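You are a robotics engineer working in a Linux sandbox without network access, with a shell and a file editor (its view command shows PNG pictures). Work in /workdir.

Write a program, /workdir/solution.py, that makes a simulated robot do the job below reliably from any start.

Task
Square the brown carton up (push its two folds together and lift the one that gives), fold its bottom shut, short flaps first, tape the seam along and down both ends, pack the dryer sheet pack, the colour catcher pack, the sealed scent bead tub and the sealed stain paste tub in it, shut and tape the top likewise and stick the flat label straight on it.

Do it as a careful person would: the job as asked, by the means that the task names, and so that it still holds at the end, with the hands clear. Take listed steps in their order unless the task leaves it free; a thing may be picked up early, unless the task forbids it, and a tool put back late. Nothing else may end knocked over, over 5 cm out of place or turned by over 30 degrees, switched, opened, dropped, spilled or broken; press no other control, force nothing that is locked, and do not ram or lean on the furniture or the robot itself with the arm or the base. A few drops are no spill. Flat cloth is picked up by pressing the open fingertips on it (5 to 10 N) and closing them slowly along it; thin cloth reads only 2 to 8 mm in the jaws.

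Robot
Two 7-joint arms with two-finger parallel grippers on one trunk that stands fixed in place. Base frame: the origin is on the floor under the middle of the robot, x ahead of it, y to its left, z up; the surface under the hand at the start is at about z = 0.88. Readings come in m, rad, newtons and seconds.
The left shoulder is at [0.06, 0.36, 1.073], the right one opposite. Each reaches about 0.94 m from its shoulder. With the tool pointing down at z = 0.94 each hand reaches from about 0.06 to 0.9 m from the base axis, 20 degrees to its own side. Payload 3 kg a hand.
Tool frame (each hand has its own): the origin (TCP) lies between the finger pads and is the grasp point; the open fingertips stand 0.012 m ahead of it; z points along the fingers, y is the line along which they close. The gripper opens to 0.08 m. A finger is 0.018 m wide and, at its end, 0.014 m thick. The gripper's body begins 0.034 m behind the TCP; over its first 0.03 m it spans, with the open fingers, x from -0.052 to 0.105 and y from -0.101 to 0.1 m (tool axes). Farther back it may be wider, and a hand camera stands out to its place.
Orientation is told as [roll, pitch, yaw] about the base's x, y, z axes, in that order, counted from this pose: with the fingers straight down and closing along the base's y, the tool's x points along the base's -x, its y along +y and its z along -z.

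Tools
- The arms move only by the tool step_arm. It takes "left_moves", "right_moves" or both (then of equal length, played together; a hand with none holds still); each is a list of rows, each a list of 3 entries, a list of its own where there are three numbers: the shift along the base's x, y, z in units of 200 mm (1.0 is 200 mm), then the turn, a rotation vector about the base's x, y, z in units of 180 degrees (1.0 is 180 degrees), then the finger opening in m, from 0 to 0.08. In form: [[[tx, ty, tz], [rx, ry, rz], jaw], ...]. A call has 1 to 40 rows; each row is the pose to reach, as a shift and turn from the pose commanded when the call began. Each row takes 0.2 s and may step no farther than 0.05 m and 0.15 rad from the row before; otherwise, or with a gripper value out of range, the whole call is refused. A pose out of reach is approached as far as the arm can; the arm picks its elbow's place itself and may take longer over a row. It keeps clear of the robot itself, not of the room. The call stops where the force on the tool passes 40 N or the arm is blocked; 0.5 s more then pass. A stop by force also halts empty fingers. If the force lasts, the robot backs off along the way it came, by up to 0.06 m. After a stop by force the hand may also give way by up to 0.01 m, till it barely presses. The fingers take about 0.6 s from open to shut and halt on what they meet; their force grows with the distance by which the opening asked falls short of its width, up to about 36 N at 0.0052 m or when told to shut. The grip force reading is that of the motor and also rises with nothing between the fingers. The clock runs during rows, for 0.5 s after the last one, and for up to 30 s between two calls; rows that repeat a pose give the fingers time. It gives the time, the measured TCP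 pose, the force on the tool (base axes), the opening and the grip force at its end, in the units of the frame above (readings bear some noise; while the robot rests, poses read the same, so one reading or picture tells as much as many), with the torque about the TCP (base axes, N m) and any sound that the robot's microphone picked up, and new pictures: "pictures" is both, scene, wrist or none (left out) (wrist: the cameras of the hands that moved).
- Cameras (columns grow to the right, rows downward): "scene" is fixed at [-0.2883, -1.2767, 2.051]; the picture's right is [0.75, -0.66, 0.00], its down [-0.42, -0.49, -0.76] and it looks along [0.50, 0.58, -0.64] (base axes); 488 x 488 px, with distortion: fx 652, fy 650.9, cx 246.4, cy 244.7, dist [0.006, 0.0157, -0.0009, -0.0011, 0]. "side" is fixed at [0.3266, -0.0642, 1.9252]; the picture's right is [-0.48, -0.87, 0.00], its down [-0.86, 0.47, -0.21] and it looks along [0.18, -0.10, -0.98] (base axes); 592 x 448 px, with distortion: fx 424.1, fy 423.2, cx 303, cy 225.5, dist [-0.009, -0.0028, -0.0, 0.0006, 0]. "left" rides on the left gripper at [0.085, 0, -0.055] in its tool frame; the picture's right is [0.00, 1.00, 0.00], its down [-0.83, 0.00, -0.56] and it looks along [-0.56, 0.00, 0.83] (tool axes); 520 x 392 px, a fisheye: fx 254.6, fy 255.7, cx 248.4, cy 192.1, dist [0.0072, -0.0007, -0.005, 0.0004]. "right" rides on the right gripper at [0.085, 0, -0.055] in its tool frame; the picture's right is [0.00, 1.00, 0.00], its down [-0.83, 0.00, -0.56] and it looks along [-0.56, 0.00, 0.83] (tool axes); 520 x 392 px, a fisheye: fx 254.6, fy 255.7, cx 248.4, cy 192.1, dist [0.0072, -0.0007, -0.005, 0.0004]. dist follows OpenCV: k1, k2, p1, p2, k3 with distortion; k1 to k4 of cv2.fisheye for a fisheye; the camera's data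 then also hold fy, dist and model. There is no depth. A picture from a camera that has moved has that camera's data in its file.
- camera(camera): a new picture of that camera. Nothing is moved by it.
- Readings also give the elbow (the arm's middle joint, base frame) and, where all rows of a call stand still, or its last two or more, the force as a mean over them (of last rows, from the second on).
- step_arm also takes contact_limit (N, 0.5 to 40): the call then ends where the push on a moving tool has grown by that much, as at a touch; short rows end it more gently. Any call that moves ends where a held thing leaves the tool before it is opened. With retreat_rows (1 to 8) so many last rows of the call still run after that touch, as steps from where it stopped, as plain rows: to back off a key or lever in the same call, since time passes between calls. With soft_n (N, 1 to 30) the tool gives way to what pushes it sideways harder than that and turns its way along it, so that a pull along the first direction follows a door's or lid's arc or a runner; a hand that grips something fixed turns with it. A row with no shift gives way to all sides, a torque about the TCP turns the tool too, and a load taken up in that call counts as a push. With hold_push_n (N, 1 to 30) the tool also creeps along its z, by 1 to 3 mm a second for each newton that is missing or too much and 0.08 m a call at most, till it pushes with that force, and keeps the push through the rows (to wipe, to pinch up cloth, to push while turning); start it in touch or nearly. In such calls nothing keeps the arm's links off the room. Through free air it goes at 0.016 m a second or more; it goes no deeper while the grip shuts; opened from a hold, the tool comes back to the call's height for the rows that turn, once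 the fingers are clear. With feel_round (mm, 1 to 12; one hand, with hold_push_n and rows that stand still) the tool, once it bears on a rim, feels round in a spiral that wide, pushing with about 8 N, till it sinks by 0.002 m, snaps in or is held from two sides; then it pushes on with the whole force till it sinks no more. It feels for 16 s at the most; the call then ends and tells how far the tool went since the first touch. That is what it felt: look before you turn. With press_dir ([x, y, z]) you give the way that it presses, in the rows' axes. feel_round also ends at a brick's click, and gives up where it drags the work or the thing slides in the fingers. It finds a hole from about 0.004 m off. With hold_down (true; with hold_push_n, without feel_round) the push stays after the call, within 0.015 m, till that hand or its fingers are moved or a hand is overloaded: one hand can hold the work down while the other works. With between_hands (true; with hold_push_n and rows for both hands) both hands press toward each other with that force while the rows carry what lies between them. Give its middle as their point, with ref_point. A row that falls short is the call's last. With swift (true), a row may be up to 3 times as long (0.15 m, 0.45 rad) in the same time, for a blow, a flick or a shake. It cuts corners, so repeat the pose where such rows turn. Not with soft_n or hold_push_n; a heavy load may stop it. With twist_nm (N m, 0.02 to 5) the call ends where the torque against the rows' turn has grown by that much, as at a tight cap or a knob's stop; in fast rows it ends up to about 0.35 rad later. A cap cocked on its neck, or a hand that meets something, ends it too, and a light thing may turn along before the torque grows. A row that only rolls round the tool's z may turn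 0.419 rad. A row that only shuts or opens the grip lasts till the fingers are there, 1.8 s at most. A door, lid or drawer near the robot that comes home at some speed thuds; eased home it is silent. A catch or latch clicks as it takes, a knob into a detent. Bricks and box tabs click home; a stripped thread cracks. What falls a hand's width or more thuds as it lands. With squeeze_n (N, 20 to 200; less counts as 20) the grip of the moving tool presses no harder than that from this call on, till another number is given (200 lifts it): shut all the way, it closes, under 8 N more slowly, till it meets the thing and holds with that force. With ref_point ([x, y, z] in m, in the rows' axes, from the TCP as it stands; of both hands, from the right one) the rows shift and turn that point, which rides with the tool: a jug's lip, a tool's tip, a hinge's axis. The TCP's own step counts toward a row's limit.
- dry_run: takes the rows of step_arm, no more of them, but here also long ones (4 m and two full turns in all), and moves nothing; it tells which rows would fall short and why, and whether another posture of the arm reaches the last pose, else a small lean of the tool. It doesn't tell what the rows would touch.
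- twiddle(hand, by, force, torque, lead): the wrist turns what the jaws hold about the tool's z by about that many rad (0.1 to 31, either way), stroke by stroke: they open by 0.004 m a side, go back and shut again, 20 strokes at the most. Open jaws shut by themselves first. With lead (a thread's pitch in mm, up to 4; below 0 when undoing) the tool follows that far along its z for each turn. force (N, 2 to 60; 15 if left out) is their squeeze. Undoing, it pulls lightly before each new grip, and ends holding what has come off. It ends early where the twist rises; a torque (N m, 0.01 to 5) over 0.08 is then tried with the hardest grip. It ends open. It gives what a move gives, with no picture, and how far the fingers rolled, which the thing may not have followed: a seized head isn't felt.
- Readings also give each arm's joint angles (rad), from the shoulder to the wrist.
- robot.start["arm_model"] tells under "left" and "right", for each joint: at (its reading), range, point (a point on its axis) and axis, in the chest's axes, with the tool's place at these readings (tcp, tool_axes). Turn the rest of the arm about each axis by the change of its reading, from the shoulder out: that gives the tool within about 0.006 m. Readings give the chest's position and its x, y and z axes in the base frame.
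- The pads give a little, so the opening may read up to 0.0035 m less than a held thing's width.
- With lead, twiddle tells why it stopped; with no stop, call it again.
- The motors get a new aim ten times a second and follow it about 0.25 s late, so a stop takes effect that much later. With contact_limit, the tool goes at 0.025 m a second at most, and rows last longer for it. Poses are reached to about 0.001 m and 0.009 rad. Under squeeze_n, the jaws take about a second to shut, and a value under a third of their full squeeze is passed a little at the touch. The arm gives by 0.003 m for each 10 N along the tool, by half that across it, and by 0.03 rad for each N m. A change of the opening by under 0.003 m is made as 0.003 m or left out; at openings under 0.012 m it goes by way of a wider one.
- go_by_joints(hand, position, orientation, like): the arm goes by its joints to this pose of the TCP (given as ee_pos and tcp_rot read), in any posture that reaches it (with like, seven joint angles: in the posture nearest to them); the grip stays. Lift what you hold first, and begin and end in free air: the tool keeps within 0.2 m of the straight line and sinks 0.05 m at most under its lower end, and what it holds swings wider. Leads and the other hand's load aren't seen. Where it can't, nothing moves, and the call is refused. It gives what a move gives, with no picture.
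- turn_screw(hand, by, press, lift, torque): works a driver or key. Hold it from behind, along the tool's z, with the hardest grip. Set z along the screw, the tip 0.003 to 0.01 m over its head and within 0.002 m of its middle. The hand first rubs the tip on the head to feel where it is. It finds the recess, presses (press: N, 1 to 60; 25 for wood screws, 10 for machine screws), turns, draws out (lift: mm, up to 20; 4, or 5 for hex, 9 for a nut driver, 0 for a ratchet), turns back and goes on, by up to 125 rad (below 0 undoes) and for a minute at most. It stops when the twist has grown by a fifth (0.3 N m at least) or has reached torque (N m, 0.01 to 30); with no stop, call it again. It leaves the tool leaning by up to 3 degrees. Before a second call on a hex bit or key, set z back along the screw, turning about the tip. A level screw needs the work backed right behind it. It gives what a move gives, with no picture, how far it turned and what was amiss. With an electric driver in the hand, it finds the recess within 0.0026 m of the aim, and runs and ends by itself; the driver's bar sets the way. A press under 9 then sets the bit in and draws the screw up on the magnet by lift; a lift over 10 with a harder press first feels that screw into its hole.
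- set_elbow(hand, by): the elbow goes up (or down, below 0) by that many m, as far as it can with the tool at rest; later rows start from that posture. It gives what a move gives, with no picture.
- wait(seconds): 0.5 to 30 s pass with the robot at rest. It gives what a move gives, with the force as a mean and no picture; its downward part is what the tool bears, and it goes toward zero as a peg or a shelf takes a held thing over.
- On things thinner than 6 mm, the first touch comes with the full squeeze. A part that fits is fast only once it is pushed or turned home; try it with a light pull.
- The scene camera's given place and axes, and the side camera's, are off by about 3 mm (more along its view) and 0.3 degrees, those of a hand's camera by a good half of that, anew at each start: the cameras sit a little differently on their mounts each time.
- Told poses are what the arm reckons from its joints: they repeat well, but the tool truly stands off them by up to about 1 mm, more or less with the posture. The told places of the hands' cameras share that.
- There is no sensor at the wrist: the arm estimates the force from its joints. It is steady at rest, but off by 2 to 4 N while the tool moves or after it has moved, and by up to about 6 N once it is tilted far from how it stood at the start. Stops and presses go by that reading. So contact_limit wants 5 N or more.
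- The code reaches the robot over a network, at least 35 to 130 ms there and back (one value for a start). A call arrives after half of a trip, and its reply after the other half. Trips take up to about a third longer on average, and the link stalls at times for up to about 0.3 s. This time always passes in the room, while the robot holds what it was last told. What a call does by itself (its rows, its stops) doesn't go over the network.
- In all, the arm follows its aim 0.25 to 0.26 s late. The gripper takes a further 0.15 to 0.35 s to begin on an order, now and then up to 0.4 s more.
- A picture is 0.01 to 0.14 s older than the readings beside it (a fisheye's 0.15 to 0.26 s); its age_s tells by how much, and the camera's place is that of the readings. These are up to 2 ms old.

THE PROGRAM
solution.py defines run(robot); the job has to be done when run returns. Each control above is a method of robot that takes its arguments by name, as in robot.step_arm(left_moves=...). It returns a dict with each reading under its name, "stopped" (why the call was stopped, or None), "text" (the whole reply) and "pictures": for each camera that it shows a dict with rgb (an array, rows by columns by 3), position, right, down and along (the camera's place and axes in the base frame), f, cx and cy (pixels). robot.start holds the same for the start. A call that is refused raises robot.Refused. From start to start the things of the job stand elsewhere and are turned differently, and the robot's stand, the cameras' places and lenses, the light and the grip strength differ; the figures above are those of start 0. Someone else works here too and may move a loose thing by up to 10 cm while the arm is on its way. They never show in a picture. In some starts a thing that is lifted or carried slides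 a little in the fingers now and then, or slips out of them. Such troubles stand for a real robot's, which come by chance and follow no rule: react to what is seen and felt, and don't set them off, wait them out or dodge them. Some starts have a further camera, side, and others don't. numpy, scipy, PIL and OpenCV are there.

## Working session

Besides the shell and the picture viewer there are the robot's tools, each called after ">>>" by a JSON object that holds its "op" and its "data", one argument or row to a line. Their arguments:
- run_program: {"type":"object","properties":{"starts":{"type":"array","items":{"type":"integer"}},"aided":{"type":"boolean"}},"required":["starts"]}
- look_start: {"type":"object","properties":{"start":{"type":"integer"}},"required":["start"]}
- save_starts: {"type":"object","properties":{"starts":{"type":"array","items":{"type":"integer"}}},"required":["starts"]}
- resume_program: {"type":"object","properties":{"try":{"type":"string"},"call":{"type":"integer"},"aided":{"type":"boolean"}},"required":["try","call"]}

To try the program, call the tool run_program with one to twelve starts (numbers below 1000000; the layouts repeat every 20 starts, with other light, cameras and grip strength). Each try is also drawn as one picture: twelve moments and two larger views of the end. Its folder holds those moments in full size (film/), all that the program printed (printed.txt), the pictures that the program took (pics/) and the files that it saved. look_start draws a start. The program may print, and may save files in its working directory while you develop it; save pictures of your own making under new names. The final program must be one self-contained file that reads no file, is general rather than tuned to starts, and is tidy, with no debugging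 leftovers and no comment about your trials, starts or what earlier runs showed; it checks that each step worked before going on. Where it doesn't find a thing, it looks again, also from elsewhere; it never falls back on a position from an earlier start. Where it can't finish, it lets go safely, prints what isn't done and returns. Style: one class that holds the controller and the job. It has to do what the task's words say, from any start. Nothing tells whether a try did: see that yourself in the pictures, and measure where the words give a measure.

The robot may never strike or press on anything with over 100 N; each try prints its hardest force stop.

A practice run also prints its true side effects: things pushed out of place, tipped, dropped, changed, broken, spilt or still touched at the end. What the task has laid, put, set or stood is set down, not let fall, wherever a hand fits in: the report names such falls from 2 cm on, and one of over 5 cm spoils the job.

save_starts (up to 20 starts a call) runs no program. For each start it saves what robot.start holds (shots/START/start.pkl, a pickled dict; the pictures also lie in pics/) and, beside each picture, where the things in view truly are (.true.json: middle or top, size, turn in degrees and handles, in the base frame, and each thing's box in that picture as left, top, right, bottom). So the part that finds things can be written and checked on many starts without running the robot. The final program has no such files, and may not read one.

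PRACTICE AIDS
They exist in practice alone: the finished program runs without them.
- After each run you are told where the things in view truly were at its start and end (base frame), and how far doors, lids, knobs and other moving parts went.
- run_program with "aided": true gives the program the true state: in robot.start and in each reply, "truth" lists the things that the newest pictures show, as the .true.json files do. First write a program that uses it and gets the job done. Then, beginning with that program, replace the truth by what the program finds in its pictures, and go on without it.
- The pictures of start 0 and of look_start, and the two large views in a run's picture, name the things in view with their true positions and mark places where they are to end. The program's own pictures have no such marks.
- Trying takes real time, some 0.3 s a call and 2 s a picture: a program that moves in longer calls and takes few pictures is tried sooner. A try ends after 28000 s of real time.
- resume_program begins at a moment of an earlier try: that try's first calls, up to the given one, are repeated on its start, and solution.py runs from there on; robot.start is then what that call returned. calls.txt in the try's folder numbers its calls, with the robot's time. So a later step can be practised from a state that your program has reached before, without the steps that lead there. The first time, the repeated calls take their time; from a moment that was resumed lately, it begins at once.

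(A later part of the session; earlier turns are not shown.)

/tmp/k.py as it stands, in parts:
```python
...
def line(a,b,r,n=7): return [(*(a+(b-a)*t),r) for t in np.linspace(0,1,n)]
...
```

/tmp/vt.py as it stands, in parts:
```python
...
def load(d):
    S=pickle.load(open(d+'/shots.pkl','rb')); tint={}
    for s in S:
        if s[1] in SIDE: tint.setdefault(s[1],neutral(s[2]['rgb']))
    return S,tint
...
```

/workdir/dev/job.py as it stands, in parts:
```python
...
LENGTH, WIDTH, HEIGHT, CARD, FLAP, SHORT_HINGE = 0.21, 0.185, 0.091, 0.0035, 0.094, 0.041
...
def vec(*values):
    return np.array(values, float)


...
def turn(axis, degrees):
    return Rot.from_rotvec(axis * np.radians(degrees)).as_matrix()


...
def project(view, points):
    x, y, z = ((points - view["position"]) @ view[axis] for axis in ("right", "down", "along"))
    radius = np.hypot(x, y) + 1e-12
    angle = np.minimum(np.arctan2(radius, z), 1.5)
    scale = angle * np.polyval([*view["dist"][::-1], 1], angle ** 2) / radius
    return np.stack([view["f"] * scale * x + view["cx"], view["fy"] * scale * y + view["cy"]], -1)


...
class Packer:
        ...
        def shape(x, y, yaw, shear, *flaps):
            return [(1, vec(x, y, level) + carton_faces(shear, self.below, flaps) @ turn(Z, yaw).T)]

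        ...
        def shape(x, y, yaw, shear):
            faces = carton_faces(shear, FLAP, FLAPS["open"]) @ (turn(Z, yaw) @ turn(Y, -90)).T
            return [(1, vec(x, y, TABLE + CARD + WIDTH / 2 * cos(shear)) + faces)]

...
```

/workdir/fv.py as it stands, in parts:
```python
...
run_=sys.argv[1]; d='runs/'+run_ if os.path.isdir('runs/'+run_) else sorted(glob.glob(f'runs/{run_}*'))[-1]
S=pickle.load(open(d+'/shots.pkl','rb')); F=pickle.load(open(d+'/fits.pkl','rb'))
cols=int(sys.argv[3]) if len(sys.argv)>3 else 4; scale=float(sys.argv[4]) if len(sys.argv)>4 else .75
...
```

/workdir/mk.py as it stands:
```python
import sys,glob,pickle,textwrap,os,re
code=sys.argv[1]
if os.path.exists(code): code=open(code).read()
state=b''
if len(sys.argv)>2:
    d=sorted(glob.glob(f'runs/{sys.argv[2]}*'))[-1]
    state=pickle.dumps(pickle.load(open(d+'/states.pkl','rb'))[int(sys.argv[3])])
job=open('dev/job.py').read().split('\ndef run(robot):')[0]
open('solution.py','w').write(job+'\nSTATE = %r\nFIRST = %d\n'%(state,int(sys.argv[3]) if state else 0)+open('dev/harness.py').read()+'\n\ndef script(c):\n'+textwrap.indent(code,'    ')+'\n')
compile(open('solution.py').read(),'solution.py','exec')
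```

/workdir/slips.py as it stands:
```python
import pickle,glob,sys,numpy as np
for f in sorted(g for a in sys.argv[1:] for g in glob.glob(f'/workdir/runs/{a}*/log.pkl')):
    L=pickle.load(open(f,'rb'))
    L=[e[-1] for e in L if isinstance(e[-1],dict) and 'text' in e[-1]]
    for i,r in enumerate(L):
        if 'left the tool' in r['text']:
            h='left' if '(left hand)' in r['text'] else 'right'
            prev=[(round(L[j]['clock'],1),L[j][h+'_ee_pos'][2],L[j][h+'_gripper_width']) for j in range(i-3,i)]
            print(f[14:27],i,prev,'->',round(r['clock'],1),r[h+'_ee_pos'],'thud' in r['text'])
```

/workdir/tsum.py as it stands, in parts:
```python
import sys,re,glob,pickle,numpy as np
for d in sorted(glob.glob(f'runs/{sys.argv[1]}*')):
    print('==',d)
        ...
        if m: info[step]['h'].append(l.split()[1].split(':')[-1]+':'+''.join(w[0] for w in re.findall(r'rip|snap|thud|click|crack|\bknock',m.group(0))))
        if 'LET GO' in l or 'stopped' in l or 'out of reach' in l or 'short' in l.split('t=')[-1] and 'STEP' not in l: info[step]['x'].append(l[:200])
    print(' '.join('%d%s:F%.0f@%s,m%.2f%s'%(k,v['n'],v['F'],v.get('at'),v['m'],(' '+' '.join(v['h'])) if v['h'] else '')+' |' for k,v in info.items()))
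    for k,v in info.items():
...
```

View /workdir/runs/072_start20/film.png

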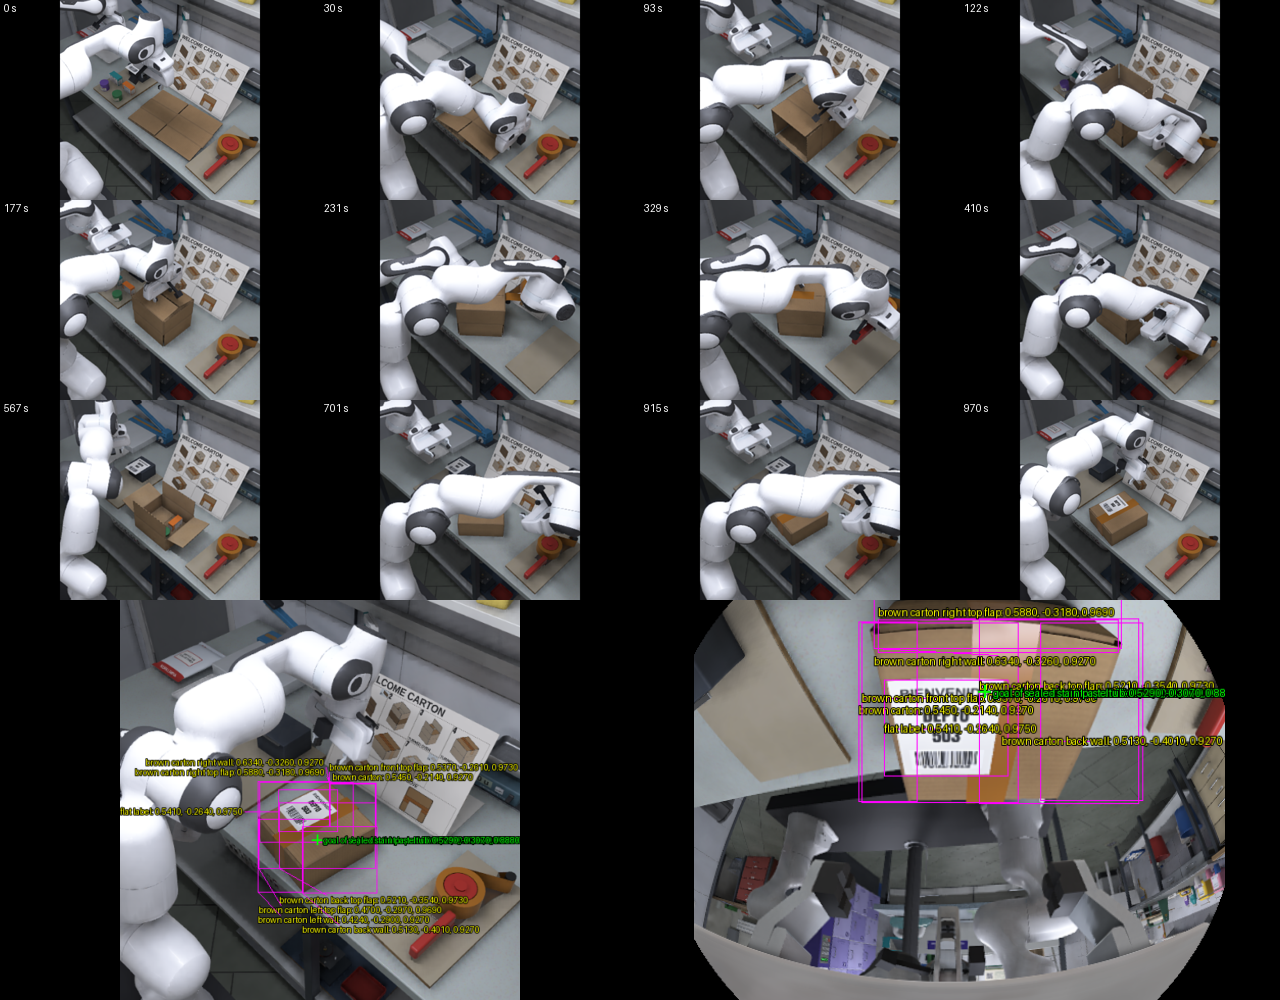

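```bash
cd /workdir; ls runs/072_start20; ls runs/072_start20/pics | wc -l; ls runs/072_start20/pics | grep png | tail -30 | tr '\n' ' '; ls runs/072_start20/film; df -h . | tail -1; du -sh runs
```

```text
calls.txt
film
film.png
pics
printed.txt
solution.py
172
288_right.png 290_right.png 292_right.png 301_right.png 309_left.png 310_right.png 321_left.png 322_right.png 336_left.png 337_right.png 348_left.png 349_right.png 351_right.png 354_right.png 356_right.png 364_left.png 382_left.png 383_right.png 396_left.png 397_right.png 399_right.png 403_right.png 405_right.png 413_left.png 431_left.png 432_right.png 443_left.png 444_right.png 446_left.png 467_right.png 00_0s.png
01_30s.png
02_93s.png
03_122s.png
04_177s.png
05_231s.png
06_329s.png
07_410s.png
08_567s.png
09_701s.png
10_915s.png
11_970s.png
/dev/vda        252G  3.5G   78G   5% /
1.9G	runs
```

```bash
cd /workdir; ls runs/072_start20/pics | grep png | head -56 | tr '\n' ' '; python3 - <<'EOF'
import cv2,glob,numpy as np
d='runs/072_start20/'
P=sorted(glob.glob(d+'pics/*.png'))
def g(n): return cv2.imread([p for p in P if p.split('/')[-1].startswith(n)][0])
e=cv2.imread(d+'film/11_970s.png'); print(e.shape)
h,w=e.shape[:2]
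crop=cv2.resize(e[int(.44*h):int(.78*h),int(.33*w):int(.67*w)],(392,392),interpolation=cv2.INTER_CUBIC)
names=[p.split('/')[-1] for p in P]
ims=[g('431'),g('432')]
row1=np.hstack([cv2.resize(i[0:280,120:400],(392,392),interpolation=cv2.INTER_CUBIC) for i in ims]+[crop])
cv2.imwrite('v/m.png',row1)
EOF
```

```text
000_left.png 000_right.png 000_scene.png 000_side.png 002_left.png 003_right.png 006_left.png 008_left.png 009_right.png 017_left.png 018_right.png 044_left.png 045_right.png 062_left.png 063_right.png 080_left.png 081_right.png 093_left.png 094_right.png 096_right.png 100_right.png 102_right.png 111_left.png 131_left.png 132_right.png 146_left.png 147_right.png 150_right.png 153_right.png 155_right.png 164_left.png 182_left.png 183_right.png 194_left.png 195_right.png 210_left.png 211_right.png 219_left.png 220_right.png 222_left.png 225_right.png 227_right.png 229_right.png 231_right.png 241_right.png 245_right.png 247_right.png 250_right.png 252_right.png 261_right.png 266_right.png 268_right.png 270_right.png 272_right.png 281_right.png 286_right.png (400, 640, 3)
```

View /workdir/v/m.png

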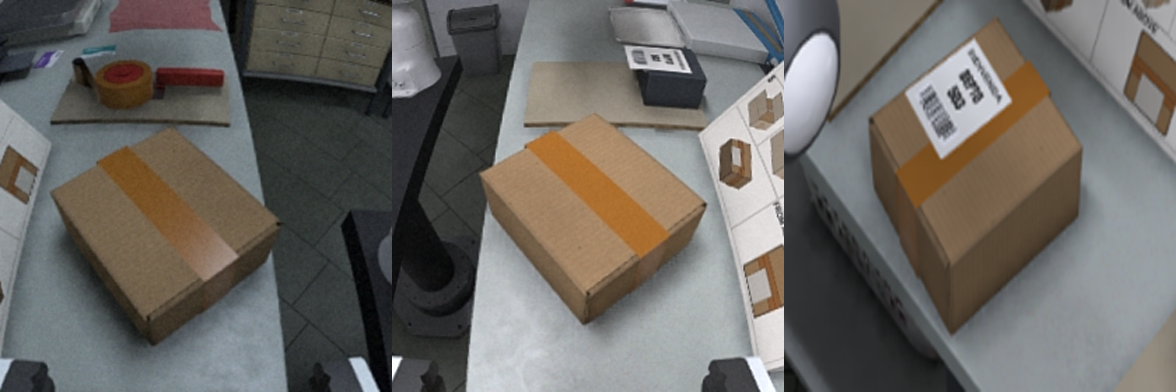

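```bash
cd /workdir; cat > walls.py <<'EOF'
import sys,pickle,glob,numpy as np,cv2
sys.path.insert(0,'dev')
from job import *
d=sorted(glob.glob(f'runs/{sys.argv[1]}*'))[-1]
S=pickle.load(open(d+'/shots.pkl','rb')); F=pickle.load(open(d+'/fits.pkl','rb'))
rows=[]
seen=set()
for n,idx,vs,col,lay,best,match in F:
    if col!='card' or len(best)!=8 or len(idx)!=2 or n in seen or n not in eval(sys.argv[2]): continue
    seen.add(n)
    level=lay[0][1][0][0][2]-SHORT_HINGE
    ims=[]
    for k,v,s in zip(idx,vs,(1,-1)):
        view=dict(S[k][2],**v)
        u,w=np.meshgrid(np.arange(-0.1,0.1,0.0005),np.arange(0.06,-0.06,-0.0005))
        P=vec(*best[:2],level)+np.stack([-s*u,0*u+s*(LENGTH/2+CARD),w],-1)@turn(Z,best[2]).T
        im=cv2.remap(view['rgb'],project(view,P).astype(np.float32),None,cv2.INTER_CUBIC).astype(float)
        im=np.clip(im*150/np.median(im[...,0]),0,255).astype(np.uint8)
        for z in range(-40,41,10): cv2.line(im,(0,120-2*z),(8+8*(z==0),120-2*z),(0,255,255),1)
        cv2.putText(im,str(n),(20,14),0,0.5,(255,255,0),1)
        ims.append(im)
    rows.append(np.vstack(ims))
cv2.imwrite('v/m.png',np.hstack(rows)[...,::-1])
EOF
python3 walls.py 071_start5 "[163,177,400]"
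```

```text
(no output)
```

View /workdir/v/m.png

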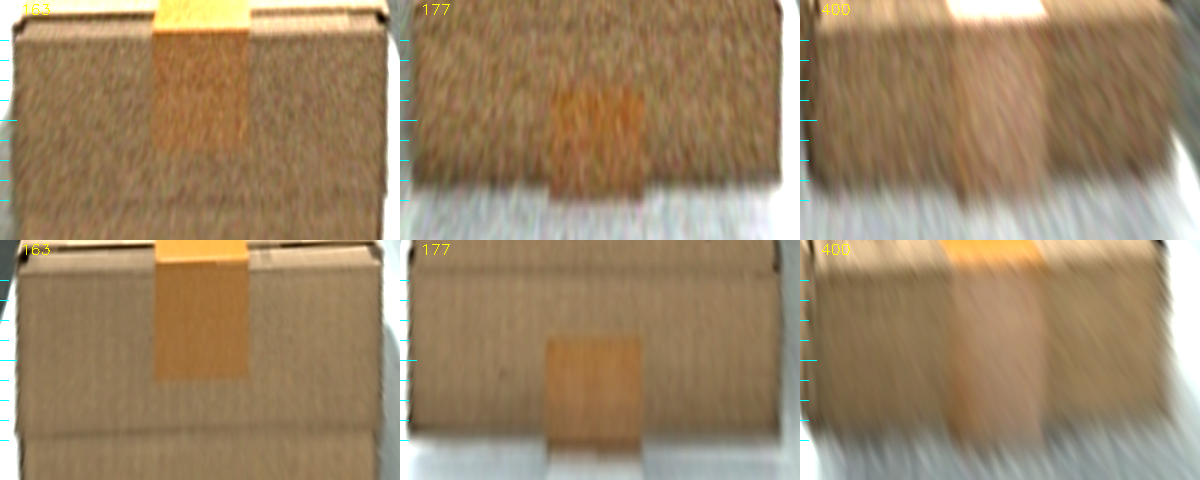

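```bash
cd /workdir; python3 mk.py "c.part(0)"
```

```text
(no output)
```

>>> {"op": "run_program", "data": {
  "starts": [24,27,29,30,34,26],
  "aided": true
}}

```text
start 24: the program ran to its end; ended at 965 s after 418 calls; force stops 0; side effects: none; picture: runs/073_start24/film.png
truly, at the start (base frame, m): brown carton middle [0.437, -0.205, 0.882], turned -78.0 degrees; dryer sheet pack middle [0.47, 0.125, 0.917], turned -90.0 degrees; brown carton inside top [0.398, -0.214, 0.976], turned -78.0 degrees; colour catcher pack middle [0.47, 0.015, 0.915], turned -90.0 degrees; sealed scent bead tub middle [0.39, 0.125, 0.916], turned -90.0 degrees; sealed stain paste tub middle [0.39, 0.015, 0.912], turned -90.0 degrees; flat label middle [0.59, 0.07, 0.967], turned -90.0 degrees; carton leaflet middle [0.756, -0.266, 1.013], turned -90.0 degrees; brown carton back top flap middle [0.566, -0.367, 0.892], turned to 0.0 degrees (shut 90.0, open 0.0); label feeder middle [0.616, 0.07, 0.929], turned -90.0 degrees; brown carton back wall middle [0.475, -0.386, 0.892], turned to 178.0 degrees (shut 90.0, open 0.0); supplies work board middle [0.515, 0.07, 0.886], turned -90.0 degrees; brown carton left top flap middle [0.521, -0.175, 0.889], turned to 0.0 degrees (shut 90.0, open 0.0); brown carton front top flap middle [0.528, -0.186, 0.882], turned to 0.0 degrees (shut 90.0, open 0.0); brown carton left wall middle [0.434, -0.193, 0.889], turned to 2.0 degrees (shut 90.0, open 0.0); brown carton back bottom flap middle [0.385, -0.405, 0.892], turned to 0.0 degrees (shut 90.0, open 0.0)
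truly, at the end (base frame, m): brown carton middle [0.463, -0.163, 0.927], turned -9.0 degrees; dryer sheet pack middle [0.477, -0.301, 0.912], turned 81.0 degrees; brown carton inside top [0.448, -0.256, 0.888], turned -9.0 degrees; colour catcher pack middle [0.406, -0.287, 0.91], turned 81.0 degrees; sealed scent bead tub middle [0.497, -0.226, 0.911], turned -70.0 degrees; sealed stain paste tub middle [0.417, -0.208, 0.907], turned -58.0 degrees; flat label middle [0.459, -0.214, 0.975], turned -100.0 degrees; brown carton right top flap middle [0.507, -0.266, 0.969], turned to 89.9 degrees (shut 90.0, open 0.0); brown carton front top flap middle [0.456, -0.209, 0.973], turned to 90.2 degrees (shut 90.0, open 0.0); brown carton back top flap middle [0.44, -0.303, 0.973], turned to 90.2 degrees (shut 90.0, open 0.0); brown carton left top flap middle [0.389, -0.246, 0.969], turned to 89.9 degrees (shut 90.0, open 0.0); brown carton right wall middle [0.553, -0.274, 0.927], turned to 89.9 degrees (shut 90.0, open 0.0); brown carton left wall middle [0.342, -0.239, 0.927], turned to 89.9 degrees (shut 90.0, open 0.0); brown carton back wall middle [0.433, -0.349, 0.927], turned to 90.1 degrees (shut 90.0, open 0.0); brown carton front bottom flap middle [0.456, -0.209, 0.882], turned to 90.0 degrees (shut 90.0, open 0.0); brown carton back bottom flap middle [0.44, -0.303, 0.882], turned to 90.0 degrees (shut 90.0, open 0.0)
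truly, parts that move: brown carton back top flap turns from 90 (shut) to 0 (open) degrees: 0 at the start, -1.2 to 90.3 on the way, 90.2 at the end; brown carton back wall turns from 90 (shut) to 0 (open) degrees: 178 at the start, 47 to 178 on the way, 90.1 at the end; brown carton left top flap turns from 90 (shut) to 0 (open) degrees: 0 at the start, -121.2 to 90.4 on the way, 89.9 at the end; brown carton front top flap turns from 90 (shut) to 0 (open) degrees: 0 at the start, -3 to 90.3 on the way, 90.2 at the end; brown carton left wall turns from 90 (shut) to 0 (open) degrees: 2 at the start, 2 to 133 on the way, 89.9 at the end; brown carton back bottom flap turns from 90 (shut) to 0 (open) degrees: 0 at the start, 0 to 90.3 on the way, 90 at the end; brown carton left bottom flap turns from 90 (shut) to 0 (open) degrees: 0 at the start, 0 to 90 on the way, 89.7 at the end; brown carton front bottom flap turns from 90 (shut) to 0 (open) degrees: 0 at the start, 0 to 90.3 on the way, 90 at the end
Done.

start 27: the program ran to its end; ended at 1067 s after 471 calls; force stops 0; side effects: none; picture: runs/073_start27/film.png
truly, at the start (base frame, m): brown carton middle [0.463, -0.067, 0.882], turned -89.0 degrees; dryer sheet pack middle [0.47, 0.225, 0.917], turned -90.0 degrees; brown carton inside top [0.423, -0.067, 0.976], turned -89.0 degrees; colour catcher pack middle [0.47, 0.115, 0.915], turned -90.0 degrees; sealed scent bead tub middle [0.39, 0.225, 0.916], turned -90.0 degrees; sealed stain paste tub middle [0.39, 0.115, 0.912], turned -90.0 degrees; flat label middle [0.59, 0.17, 0.967], turned -90.0 degrees; brown carton back top flap middle [0.557, -0.251, 0.892], turned to 0.0 degrees (shut 90.0, open 0.0); brown carton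 back wall middle [0.464, -0.251, 0.892], turned to 178.0 degrees (shut 90.0, open 0.0); carton leaflet middle [0.756, -0.166, 1.013], turned -90.0 degrees; brown carton back bottom flap middle [0.372, -0.252, 0.892], turned to 0.0 degrees (shut 90.0, open 0.0); brown carton right bottom flap middle [0.376, -0.265, 0.885], turned to -0.0 degrees (shut 90.0, open 0.0); brown carton front top flap middle [0.555, -0.066, 0.882], turned to 0.0 degrees (shut 90.0, open 0.0); brown carton left top flap middle [0.551, -0.053, 0.889], turned to 0.0 degrees (shut 90.0, open 0.0); brown carton left wall middle [0.462, -0.054, 0.889], turned to 2.0 degrees (shut 90.0, open 0.0); label feeder middle [0.616, 0.17, 0.929], turned -90.0 degrees
truly, at the end (base frame, m): brown carton middle [0.464, -0.062, 0.927], turned -9.0 degrees; dryer sheet pack middle [0.48, -0.201, 0.912], turned -99.0 degrees; brown carton inside top [0.45, -0.156, 0.888], turned -9.0 degrees; colour catcher pack middle [0.408, -0.19, 0.91], turned 81.0 degrees; sealed scent bead tub middle [0.497, -0.12, 0.911], turned 19.0 degrees; sealed stain paste tub middle [0.415, -0.107, 0.907], turned -72.0 degrees; flat label middle [0.455, -0.115, 0.975], turned -99.0 degrees; brown carton right top flap middle [0.51, -0.165, 0.969], turned to 90.0 degrees (shut 90.0, open 0.0); brown carton front top flap middle [0.457, -0.109, 0.973], turned to 90.2 degrees (shut 90.0, open 0.0); brown carton back top flap middle [0.443, -0.203, 0.973], turned to 90.2 degrees (shut 90.0, open 0.0); brown carton left top flap middle [0.391, -0.147, 0.969], turned to 90.0 degrees (shut 90.0, open 0.0); brown carton right wall middle [0.556, -0.172, 0.927], turned to 89.9 degrees (shut 90.0, open 0.0); brown carton left wall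 middle [0.345, -0.14, 0.927], turned to 89.9 degrees (shut 90.0, open 0.0); brown carton right bottom flap middle [0.51, -0.165, 0.885], turned to 89.7 degrees (shut 90.0, open 0.0); brown carton back wall middle [0.436, -0.249, 0.927], turned to 90.1 degrees (shut 90.0, open 0.0); brown carton front bottom flap middle [0.457, -0.109, 0.882], turned to 90.0 degrees (shut 90.0, open 0.0)
truly, parts that move: brown carton back top flap turns from 90 (shut) to 0 (open) degrees: 0 at the start, -1.9 to 90.3 on the way, 90.2 at the end; brown carton back wall turns from 90 (shut) to 0 (open) degrees: 178 at the start, 46.7 to 178 on the way, 90.1 at the end; brown carton back bottom flap turns from 90 (shut) to 0 (open) degrees: 0 at the start, 0 to 90.3 on the way, 90 at the end; brown carton right bottom flap turns from 90 (shut) to 0 (open) degrees: -0 at the start, -0 to 90 on the way, 89.7 at the end; brown carton front top flap turns from 90 (shut) to 0 (open) degrees: 0 at the start, -1.9 to 90.3 on the way, 90.2 at the end; brown carton left top flap turns from 90 (shut) to 0 (open) degrees: 0 at the start, -121.5 to 91.6 on the way, 90 at the end; brown carton left wall turns from 90 (shut) to 0 (open) degrees: 2 at the start, 2 to 133.3 on the way, 89.9 at the end; brown carton left bottom flap turns from 90 (shut) to 0 (open) degrees: 0 at the start, 0 to 90 on the way, 89.7 at the end
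Trying again: stopped in row 6 (right hand): the held thing left the tool; the commanded pose is now the measured one.
Trying again: the scent bead tub has moved.
Trying again: stopped in row 4 (right hand): the held thing left the tool; the commanded pose is now the measured one.
Trying again: the fingers do not get round the dryer sheet pack.
Done.

start 29: the program ran to its end; ended at 1012 s after 446 calls; force stops 0; side effects: none; picture: runs/073_start29/film.png
truly, at the start (base frame, m): brown carton middle [0.608, -0.086, 0.882], turned -85.0 degrees; dryer sheet pack middle [0.637, 0.229, 0.917], turned -90.0 degrees; brown carton inside top [0.568, -0.089, 0.976], turned -85.0 degrees; colour catcher pack middle [0.636, 0.119, 0.915], turned -90.0 degrees; sealed scent bead tub middle [0.557, 0.229, 0.916], turned -90.0 degrees; sealed stain paste tub middle [0.556, 0.119, 0.912], turned -90.0 degrees; flat label middle [0.757, 0.173, 0.967], turned -90.0 degrees; brown carton back wall middle [0.623, -0.27, 0.892], turned to 178.0 degrees (shut 90.0, open 0.0); brown carton back bottom flap middle [0.531, -0.278, 0.892], turned to 0.0 degrees (shut 90.0, open 0.0); brown carton back top flap middle [0.716, -0.262, 0.892], turned to 0.0 degrees (shut 90.0, open 0.0); red tape gun middle [0.666, -0.488, 0.921], turned 1.0 degrees; brown carton left wall middle [0.607, -0.073, 0.889], turned to 2.0 degrees (shut 90.0, open 0.0); brown carton front bottom flap middle [0.516, -0.094, 0.882], turned to 0.0 degrees (shut 90.0, open 0.0); brown carton left bottom flap middle [0.518, -0.081, 0.889], turned to 0.0 degrees (shut 90.0, open 0.0); tape gun work board middle [0.673, -0.488, 0.886], turned -89.0 degrees; brown carton front top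 flap middle [0.7, -0.078, 0.882], turned to 0.0 degrees (shut 90.0, open 0.0)
truly, at the end (base frame, m): brown carton middle [0.598, -0.061, 0.927], turned -9.0 degrees; dryer sheet pack middle [0.613, -0.201, 0.912], turned -98.0 degrees; brown carton inside top [0.582, -0.154, 0.888], turned -9.0 degrees; colour catcher pack middle [0.539, -0.188, 0.91], turned 81.0 degrees; sealed scent bead tub middle [0.629, -0.122, 0.911], turned 37.0 degrees; sealed stain paste tub middle [0.547, -0.108, 0.907], turned -24.0 degrees; flat label middle [0.587, -0.112, 0.975], turned -100.0 degrees; brown carton right top flap middle [0.642, -0.164, 0.969], turned to 90.0 degrees (shut 90.0, open 0.0); brown carton front top flap middle [0.59, -0.108, 0.973], turned to 90.2 degrees (shut 90.0, open 0.0); brown carton back top flap middle [0.575, -0.201, 0.973], turned to 90.2 degrees (shut 90.0, open 0.0); brown carton left top flap middle [0.523, -0.145, 0.969], turned to 90.0 degrees (shut 90.0, open 0.0); brown carton right wall middle [0.688, -0.172, 0.927], turned to 89.9 degrees (shut 90.0, open 0.0); brown carton left wall middle [0.477, -0.137, 0.927], turned to 89.9 degrees (shut 90.0, open 0.0); brown carton back wall middle [0.567, -0.248, 0.927], turned to 90.1 degrees (shut 90.0, open 0.0); brown carton front bottom flap middle [0.59, -0.108, 0.882], turned to 90.0 degrees (shut 90.0, open 0.0); brown carton back bottom flap middle [0.575, -0.201, 0.882], turned to 90.0 degrees (shut 90.0, open 0.0)
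truly, parts that move: brown carton back wall turns from 90 (shut) to 0 (open) degrees: 178 at the start, 46.6 to 178 on the way, 90.1 at the end; brown carton back bottom flap turns from 90 (shut) to 0 (open) degrees: 0 at the start, 0 to 90.3 on the way, 90 at the end; brown carton back top flap turns from 90 (shut) to 0 (open) degrees: 0 at the start, -1.6 to 90.3 on the way, 90.2 at the end; brown carton left wall turns from 90 (shut) to 0 (open) degrees: 2 at the start, 2 to 133.4 on the way, 89.9 at the end; brown carton front bottom flap turns from 90 (shut) to 0 (open) degrees: 0 at the start, 0 to 90.3 on the way, 90 at the end; brown carton left bottom flap turns from 90 (shut) to 0 (open) degrees: 0 at the start, 0 to 90 on the way, 89.7 at the end; brown carton front top flap turns from 90 (shut) to 0 (open) degrees: 0 at the start, -2.2 to 90.3 on the way, 90.2 at the end; brown carton left top flap turns from 90 (shut) to 0 (open) degrees: 0 at the start, -121.3 to 90 on the way, 90 at the end
Trying again: the stain paste tub has moved.
Done.

start 30: the program ran to its end; ended at 762 s after 405 calls; force stops 0; side effects: none; picture: runs/073_start30/film.png
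truly, at the start (base frame, m): brown carton middle [0.525, -0.226, 0.882], turned -97.0 degrees; dryer sheet pack middle [0.52, 0.125, 0.917], turned -90.0 degrees; brown carton inside top [0.486, -0.221, 0.976], turned -97.0 degrees; colour catcher pack middle [0.52, 0.015, 0.915], turned -90.0 degrees; sealed scent bead tub middle [0.44, 0.125, 0.916], turned -90.0 degrees; sealed stain paste tub middle [0.44, 0.015, 0.912], turned -90.0 degrees; flat label middle [0.64, 0.07, 0.967], turned -90.0 degrees; label feeder middle [0.666, 0.07, 0.929], turned -90.0 degrees; supplies work board middle [0.565, 0.07, 0.886], turned -90.0 degrees; brown carton back wall middle [0.503, -0.409, 0.892], turned to 178.0 degrees (shut 90.0, open 0.0); brown carton back top flap middle [0.595, -0.42, 0.892], turned to 0.0 degrees (shut 90.0, open 0.0); brown carton right wall middle [0.502, -0.422, 0.885], turned to 2.0 degrees (shut 90.0, open 0.0); brown carton right top flap middle [0.59, -0.433, 0.885], turned to -0.0 degrees (shut 90.0, open 0.0); brown carton left wall middle [0.527, -0.213, 0.889], turned to 2.0 degrees (shut 90.0, open 0.0); brown carton left top flap middle [0.615, -0.224, 0.889], turned to 0.0 degrees (shut 90.0, open 0.0); brown carton back bottom flap middle [0.411, -0.398, 0.892], turned to 0.0 degrees (shut 90.0, open 0.0)
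truly, at the end (base frame, m): brown carton middle [0.407, -0.293, 0.927], turned 89.0 degrees; dryer sheet pack middle [0.563, 0.122, 0.91], turned -96.0 degrees; brown carton inside top [0.501, -0.294, 0.888], turned 89.0 degrees; colour catcher pack middle [0.539, -0.332, 0.91], turned 180.0 degrees; sealed scent bead tub middle [0.461, -0.252, 0.911], turned 45.0 degrees; sealed stain paste tub middle [0.46, -0.335, 0.907], turned 39.0 degrees; flat label middle [0.64, 0.07, 0.967], turned -90.0 degrees; brown carton left top flap middle [0.5, -0.445, 0.982], turned to -73.5 degrees (shut 90.0, open 0.0); brown carton right top flap middle [0.503, -0.141, 0.982], turned to -74.2 degrees (shut 90.0, open 0.0); brown carton left wall middle [0.5, -0.4, 0.927], turned to 89.8 degrees (shut 90.0, open 0.0); brown carton front top flap middle [0.406, -0.293, 1.02], turned to -0.5 degrees (shut 90.0, open 0.0); red tape gun middle [0.533, -0.652, 0.921], turned 5.0 degrees; brown carton back top flap middle [0.594, -0.294, 1.02], turned to 1.3 degrees (shut 90.0, open 0.0); brown carton right wall middle [0.502, -0.187, 0.927], turned to 89.8 degrees (shut 90.0, open 0.0); supplies work board middle [0.565, 0.07, 0.886], turned -90.0 degrees; tape gun work board middle [0.558, -0.626, 0.886], turned -90.0 degrees
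truly, parts that move: brown carton back wall turns from 90 (shut) to 0 (open) degrees: 178 at the start, 46.9 to 178 on the way, 90.2 at the end; brown carton back top flap turns from 90 (shut) to 0 (open) degrees: 0 at the start, -2 to 3.7 on the way, 1.3 at the end; brown carton right wall turns from 90 (shut) to 0 (open) degrees: 2 at the start, 2 to 133.1 on the way, 89.8 at the end; brown carton right top flap turns from 90 (shut) to 0 (open) degrees: -0 at the start, -123 to -0 on the way, -74.2 at the end; brown carton left wall turns from 90 (shut) to 0 (open) degrees: 2 at the start, 2 to 133.1 on the way, 89.8 at the end; brown carton left top flap turns from 90 (shut) to 0 (open) degrees: 0 at the start, -122 to 0 on the way, -73.5 at the end; brown carton back bottom flap turns from 90 (shut) to 0 (open) degrees: 0 at the start, 0 to 90.3 on the way, 90.1 at the end; brown carton right bottom flap turns from 90 (shut) to 0 (open) degrees: -0 at the start, -0 to 90 on the way, 89.9 at the end
Trouble: stopped in row 4 (right hand): the held thing left the tool; the commanded pose is now the measured one.
Trying again: stopped in row 5 (right hand): the held thing left the tool; the commanded pose is now the measured one.
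Trying again: stopped in row 4 (right hand): the held thing left the tool; the commanded pose is now the measured one.
Trying again: stopped in row 4 (right hand): the held thing left the tool; the commanded pose is now the measured one.
Trying again: the dryer sheet pack is not to be seen.
Trying again: the dryer sheet pack is not to be seen.
Trying again: the dryer sheet pack is not to be seen.
Trouble: the dryer sheet pack is not to be seen.
Trouble: the dryer sheet pack is not to be seen.
Trouble: the dryer sheet pack is not to be seen.
Not done: 11 pack the goods

start 34: the program ran to its end; ended at 976 s after 431 calls; force stops 0; side effects: none; picture: runs/073_start34/film.png
truly, at the start (base frame, m): brown carton middle [0.582, -0.021, 0.882], turned -87.0 degrees; dryer sheet pack middle [0.57, 0.275, 0.917], turned -90.0 degrees; brown carton inside top [0.543, -0.023, 0.976], turned -87.0 degrees; colour catcher pack middle [0.57, 0.165, 0.915], turned -90.0 degrees; sealed scent bead tub middle [0.49, 0.275, 0.916], turned -90.0 degrees; sealed stain paste tub middle [0.49, 0.165, 0.912], turned -90.0 degrees; flat label middle [0.69, 0.22, 0.967], turned -90.0 degrees; label feeder middle [0.716, 0.22, 0.929], turned -90.0 degrees; brown carton back bottom flap middle [0.499, -0.211, 0.892], turned to 0.0 degrees (shut 90.0, open 0.0); supplies work board middle [0.615, 0.22, 0.886], turned -90.0 degrees; brown carton right bottom flap middle [0.504, -0.223, 0.885], turned to -0.0 degrees (shut 90.0, open 0.0); brown carton back wall middle [0.592, -0.206, 0.892], turned to 178.0 degrees (shut 90.0, open 0.0); brown carton right wall middle [0.593, -0.219, 0.885], turned to 2.0 degrees (shut 90.0, open 0.0); brown carton left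 bottom flap middle [0.493, -0.013, 0.889], turned to 0.0 degrees (shut 90.0, open 0.0); brown carton front bottom flap middle [0.49, -0.026, 0.882], turned to 0.0 degrees (shut 90.0, open 0.0); brown carton left wall middle [0.582, -0.009, 0.889], turned to 2.0 degrees (shut 90.0, open 0.0)
truly, at the end (base frame, m): brown carton middle [0.551, -0.011, 0.927], turned -9.0 degrees; dryer sheet pack middle [0.563, -0.149, 0.912], turned -98.0 degrees; brown carton inside top [0.536, -0.104, 0.888], turned -9.0 degrees; colour catcher pack middle [0.493, -0.136, 0.91], turned 81.0 degrees; sealed scent bead tub middle [0.585, -0.07, 0.911], turned 36.0 degrees; sealed stain paste tub middle [0.503, -0.058, 0.907], turned -76.0 degrees; flat label middle [0.543, -0.063, 0.975], turned -101.0 degrees; brown carton right top flap middle [0.595, -0.114, 0.969], turned to 89.9 degrees (shut 90.0, open 0.0); brown carton front top flap middle [0.544, -0.057, 0.973], turned to 90.2 degrees (shut 90.0, open 0.0); brown carton back top flap middle [0.528, -0.151, 0.973], turned to 90.2 degrees (shut 90.0, open 0.0); brown carton left top flap middle [0.477, -0.094, 0.969], turned to 89.9 degrees (shut 90.0, open 0.0); brown carton right wall middle [0.641, -0.122, 0.927], turned to 89.9 degrees (shut 90.0, open 0.0); brown carton left wall middle [0.431, -0.087, 0.927], turned to 89.9 degrees (shut 90.0, open 0.0); brown carton back wall middle [0.521, -0.197, 0.927], turned to 90.1 degrees (shut 90.0, open 0.0); brown carton front bottom flap middle [0.544, -0.058, 0.882], turned to 90.0 degrees (shut 90.0, open 0.0); brown carton back bottom flap middle [0.528, -0.151, 0.882], turned to 90.0 degrees (shut 90.0, open 0.0)
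truly, parts that move: brown carton back bottom flap turns from 90 (shut) to 0 (open) degrees: 0 at the start, 0 to 90.3 on the way, 90 at the end; brown carton right bottom flap turns from 90 (shut) to 0 (open) degrees: -0 at the start, -0 to 90.6 on the way, 89.7 at the end; brown carton back wall turns from 90 (shut) to 0 (open) degrees: 178 at the start, 46.7 to 178 on the way, 90.1 at the end; brown carton right wall turns from 90 (shut) to 0 (open) degrees: 2 at the start, 2 to 133.3 on the way, 89.9 at the end; brown carton left bottom flap turns from 90 (shut) to 0 (open) degrees: 0 at the start, 0 to 90 on the way, 89.7 at the end; brown carton front bottom flap turns from 90 (shut) to 0 (open) degrees: 0 at the start, 0 to 90.3 on the way, 90 at the end; brown carton left wall turns from 90 (shut) to 0 (open) degrees: 2 at the start, 2 to 133.3 on the way, 89.9 at the end; brown carton left top flap turns from 90 (shut) to 0 (open) degrees: 0 at the start, -121.1 to 91 on the way, 89.9 at the end
Trying again: stopped in row 5 (right hand): the held thing left the tool; the commanded pose is now the measured one.
Done.

start 26: the program ran to its end; ended at 964 s after 423 calls; force stops 0; side effects: none; picture: runs/073_start26/film.png
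truly, at the start (base frame, m): brown carton middle [0.521, -0.093, 0.882], turned -81.0 degrees; dryer sheet pack middle [0.52, 0.225, 0.917], turned -90.0 degrees; brown carton inside top [0.482, -0.099, 0.976], turned -81.0 degrees; colour catcher pack middle [0.52, 0.115, 0.915], turned -90.0 degrees; sealed scent bead tub middle [0.44, 0.225, 0.916], turned -90.0 degrees; sealed stain paste tub middle [0.44, 0.115, 0.912], turned -90.0 degrees; flat label middle [0.64, 0.17, 0.967], turned -90.0 degrees; brown carton back wall middle [0.55, -0.276, 0.892], turned to 178.0 degrees (shut 90.0, open 0.0); brown carton right wall middle [0.552, -0.288, 0.885], turned to 2.0 degrees (shut 90.0, open 0.0); brown carton back top flap middle [0.642, -0.261, 0.892], turned to 0.0 degrees (shut 90.0, open 0.0); brown carton right top flap middle [0.64, -0.274, 0.885], turned to -0.0 degrees (shut 90.0, open 0.0); brown carton back bottom flap middle [0.459, -0.29, 0.892], turned to 0.0 degrees (shut 90.0, open 0.0); brown carton right bottom flap middle [0.465, -0.302, 0.885], turned to -0.0 degrees (shut 90.0, open 0.0); label feeder middle [0.666, 0.17, 0.929], turned -90.0 degrees; red tape gun middle [0.537, -0.481, 0.921], turned 1.0 degrees; supplies work board middle [0.565, 0.17, 0.886], turned -90.0 degrees
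truly, at the end (base frame, m): brown carton middle [0.518, -0.061, 0.927], turned -10.0 degrees; dryer sheet pack middle [0.531, -0.201, 0.912], turned -100.0 degrees; brown carton inside top [0.502, -0.154, 0.888], turned -10.0 degrees; colour catcher pack middle [0.46, -0.185, 0.91], turned 81.0 degrees; sealed scent bead tub middle [0.552, -0.12, 0.911], turned 51.0 degrees; sealed stain paste tub middle [0.468, -0.109, 0.907], turned -73.0 degrees; flat label middle [0.507, -0.111, 0.975], turned -100.0 degrees; brown carton right top flap middle [0.561, -0.164, 0.969], turned to 90.0 degrees (shut 90.0, open 0.0); brown carton front top flap middle [0.51, -0.107, 0.973], turned to 90.2 degrees (shut 90.0, open 0.0); brown carton back top flap middle [0.494, -0.2, 0.973], turned to 90.2 degrees (shut 90.0, open 0.0); brown carton left top flap middle [0.443, -0.143, 0.969], turned to 90.0 degrees (shut 90.0, open 0.0); brown carton right wall middle [0.607, -0.172, 0.927], turned to 89.9 degrees (shut 90.0, open 0.0); brown carton left wall middle [0.397, -0.136, 0.927], turned to 89.9 degrees (shut 90.0, open 0.0); brown carton back wall middle [0.486, -0.247, 0.927], turned to 90.1 degrees (shut 90.0, open 0.0); brown carton front bottom flap middle [0.51, -0.107, 0.882], turned to 90.0 degrees (shut 90.0, open 0.0); brown carton back bottom flap middle [0.494, -0.2, 0.882], turned to 90.0 degrees (shut 90.0, open 0.0)
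truly, parts that move: brown carton back wall turns from 90 (shut) to 0 (open) degrees: 178 at the start, 47.2 to 178 on the way, 90.1 at the end; brown carton right wall turns from 90 (shut) to 0 (open) degrees: 2 at the start, 2 to 132.8 on the way, 89.9 at the end; brown carton back top flap turns from 90 (shut) to 0 (open) degrees: 0 at the start, -0.7 to 90.3 on the way, 90.2 at the end; brown carton right top flap turns from 90 (shut) to 0 (open) degrees: -0 at the start, -122.7 to 92.1 on the way, 90 at the end; brown carton back bottom flap turns from 90 (shut) to 0 (open) degrees: 0 at the start, 0 to 90.3 on the way, 90 at the end; brown carton right bottom flap turns from 90 (shut) to 0 (open) degrees: -0 at the start, -0 to 90 on the way, 89.7 at the end; brown carton left wall turns from 90 (shut) to 0 (open) degrees: 2 at the start, 2 to 132.8 on the way, 89.9 at the end; brown carton left bottom flap turns from 90 (shut) to 0 (open) degrees: 0 at the start, 0 to 90.3 on the way, 89.7 at the end
Done.
```

```bash
cd /workdir; sed -i "s/if 'LET GO' in l or 'stopped' in l or/if 'LET GO' in l or/" tsum.py; sed -i "s/v\['m'\],(' '+' '.join(v\['h'\])) if v\['h'\] else '')/v['m'],(' '+'.'.join(x.split(':')[1] for x in v['h'])) if v['h'] else '')/" tsum.py; python3 tsum.py 073 | cut -c1-760 | grep -v "LET GO RuntimeError: the dryer sheet pack is not"; python3 slips.py 073
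```

```text
== runs/073_start24
0[0]:F2@448,m0.50 | 1[5]:F30@515,m0.66 | 2[34]:F11@562,m0.66 | 3[48]:F14@650,m0.69 | 4[62]:F11@600,m0.69 | 5[73]:F20@740,m0.70 r.r.rr.rr.s | 6[106]:F10@600,m0.71 | 7[119]:F20@740,m0.71 r.r.rr.rr.s | 8[153]:F9@601,m0.69 | 9[164]:F12@563,m0.69 | 10[178]:F5@676,m0.67 | 11[186]:F3@289,m0.55 | 12[271]:F3@689,m0.68 | 13[282]:F17@650,m0.66 | 14[296]:F13@600,m0.66 | 15[307]:F22@740,m0.74 rsr.r.rr.rr.s | 16[340]:F13@600,m0.76 | 17[353]:F21@740,m0.75 rsr.r.rr.rr.s | 18[385]:F13@600,m0.73 | 19[396]:F14@896,m0.54 | 20[417]:F0@None,m0.68 |
== runs/073_start26
0[0]:F4@289,m0.53 | 1[5]:F27@515,m0.68 | 2[34]:F14@562,m0.68 | 3[48]:F17@650,m0.70 | 4[62]:F13@600,m0.69 | 5[73]:F22@740,m0.69 r.r.rr.rr.s | 6[107]:F10@601,m0.71 | 7[120]:F22@740,m0.71 r.r.rr.rr.s | 8[154]:F9@600,m0.67 | 9[165]:F13@563,m0.67 | 10[179]:F7@677,m0.67 | 11[187]:F6@289,m0.51 | 12[272]:F7@289,m0.67 | 13[283]:F17@656,m0.65 | 14[297]:F13@600,m0.65 | 15[308]:F24@740,m0.74 rsr.r.rr.rr.s | 16[344]:F14@600,m0.76 | 17[357]:F24@740,m0.73 rsr.r.rr.rr.s | 18[390]:F13@600,m0.73 | 19[401]:F14@896,m0.57 | 20[422]:F0@None,m0.71 |
== runs/073_start27
0[0]:F3@289,m0.50 | 1[5]:F30@515,m0.66 | 2[34]:F14@563,m0.66 | 3[48]:F14@647,m0.68 | 4[62]:F12@601,m0.67 | 5[73]:F22@740,m0.67 r.r.rr.rr.s | 6[105]:F11@601,m0.70 | 7[118]:F22@740,m0.69 r.r.rr.rr.s | 8[152]:F11@601,m0.65 | 9[163]:F15@564,m0.65 | 10[177]:F4@676,m0.67 | 11[185]:F7@853,m0.53 t | 12[324]:F5@289,m0.67 | 13[335]:F14@656,m0.66 | 14[349]:F13@600,m0.66 | 15[360]:F23@740,m0.72 rsr.r.rr.rr.s | 16[393]:F13@601,m0.75 | 17[406]:F24@740,m0.73 rsr.r.rr.rr.s | 18[438]:F13@601,m0.69 | 19[449]:F15@896,m0.55 | 20[470]:F0@None,m0.74 |
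   11 [200] LET GO RuntimeError: stopped in row 6 (right hand): the held thing left the tool; the commanded pose is now the measured one
   11 [210] LET GO RuntimeError: the scent bead tub has moved
   11 [225] LET GO RuntimeError: stopped in row 4 (right hand): the held thing left the tool; the commanded pose is now the measured one
   11 [238] LET GO RuntimeError: the fingers do not get round the dryer sheet pack
== runs/073_start29
0[0]:F7@289,m0.52 | 1[5]:F21@515,m0.65 | 2[34]:F13@564,m0.65 | 3[48]:F16@647,m0.68 | 4[62]:F11@601,m0.67 | 5[73]:F22@740,m0.67 r.r.rr.rr.s | 6[106]:F11@601,m0.68 | 7[119]:F20@740,m0.68 r.r.rr.rr.s | 8[153]:F10@601,m0.66 | 9[164]:F14@564,m0.65 | 10[178]:F7@677,m0.67 | 11[186]:F8@289,m0.49 | 12[295]:F6@294,m0.69 | 13[306]:F15@650,m0.67 | 14[320]:F12@601,m0.67 | 15[331]:F19@740,m0.73 rsr.r.rr.rr.s | 16[366]:F10@600,m0.75 | 17[379]:F22@740,m0.73 rsr.r.rr.rr.s | 18[413]:F13@600,m0.72 | 19[424]:F13@920,m0.57 | 20[445]:F0@None,m0.72 |
   11 [195] LET GO RuntimeError: the stain paste tub has moved
== runs/073_start30
0[0]:F4@289,m0.53 | 1[5]:F26@515,m0.63 | 2[34]:F11@562,m0.63 | 3[48]:F18@650,m0.67 | 4[62]:F12@600,m0.66 | 5[73]:F18@740,m0.68 r.r.rr.rr.s | 6[125]:F12@601,m0.70 | 7[138]:F18@740,m0.70 r.r.rr.rr.s | 8[171]:F13@600,m0.64 | 9[182]:F10@564,m0.65 | 10[196]:F6@676,m0.65 | 11[204]:F9@289,m0.00 |
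   5 [84] LET GO NoneType: None
   11 [275] LET GO RuntimeError: stopped in row 5 (right hand): the held thing left the tool; the commanded pose is now the measured one
   11 [291] LET GO RuntimeError: stopped in row 4 (right hand): the held thing left the tool; the commanded pose is now the measured one
   11 [307] LET GO RuntimeError: stopped in row 4 (right hand): the held thing left the tool; the commanded pose is now the measured one
   11 [362] LET GO NoneType: None
   11 [381] LET GO NoneType: None
   11 [398] LET GO NoneType: None
== runs/073_start34
0[0]:F3@289,m0.52 | 1[5]:F25@515,m0.60 | 2[34]:F13@564,m0.60 | 3[48]:F14@650,m0.68 | 4[62]:F12@600,m0.65 | 5[73]:F22@740,m0.66 r.r.rr.rr.s | 6[106]:F9@601,m0.67 | 7[119]:F20@740,m0.66 r.r.rr.rr.s | 8[152]:F11@601,m0.66 | 9[163]:F9@562,m0.63 | 10[177]:F5@677,m0.67 | 11[185]:F4@289,m0.54 | 12[285]:F5@689,m0.69 | 13[296]:F16@656,m0.68 | 14[310]:F12@600,m0.68 | 15[321]:F25@740,m0.70 rsr.r.rr.rr.s | 16[353]:F12@601,m0.71 | 17[366]:F26@740,m0.71 rsr.r.rr.rr.s | 18[398]:F13@601,m0.69 | 19[409]:F15@896,m0.56 | 20[430]:F0@None,m0.76 |
   11 [199] LET GO RuntimeError: stopped in row 5 (right hand): the held thing left the tool; the commanded pose is now the measured one
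073_start27/l 199 [(490.7, 0.924, 0.0751), (493.6, 0.9241, 0.0522), (495.2, 0.9644, 0.0522)] -> 496.8 [0.3921, 0.0627, 1.0806] TrueTraceback (most recent call last):
  File "/workdir/slips.py", line 8, in <module>
    prev=[(round(L[j]['clock'],1),L[j][h+'_ee_pos'][2],L[j][h+'_gripper_width']) for j in range(i-3,i)]
                 ~~~~^^^^^^^^^
KeyError: 'clock'
```

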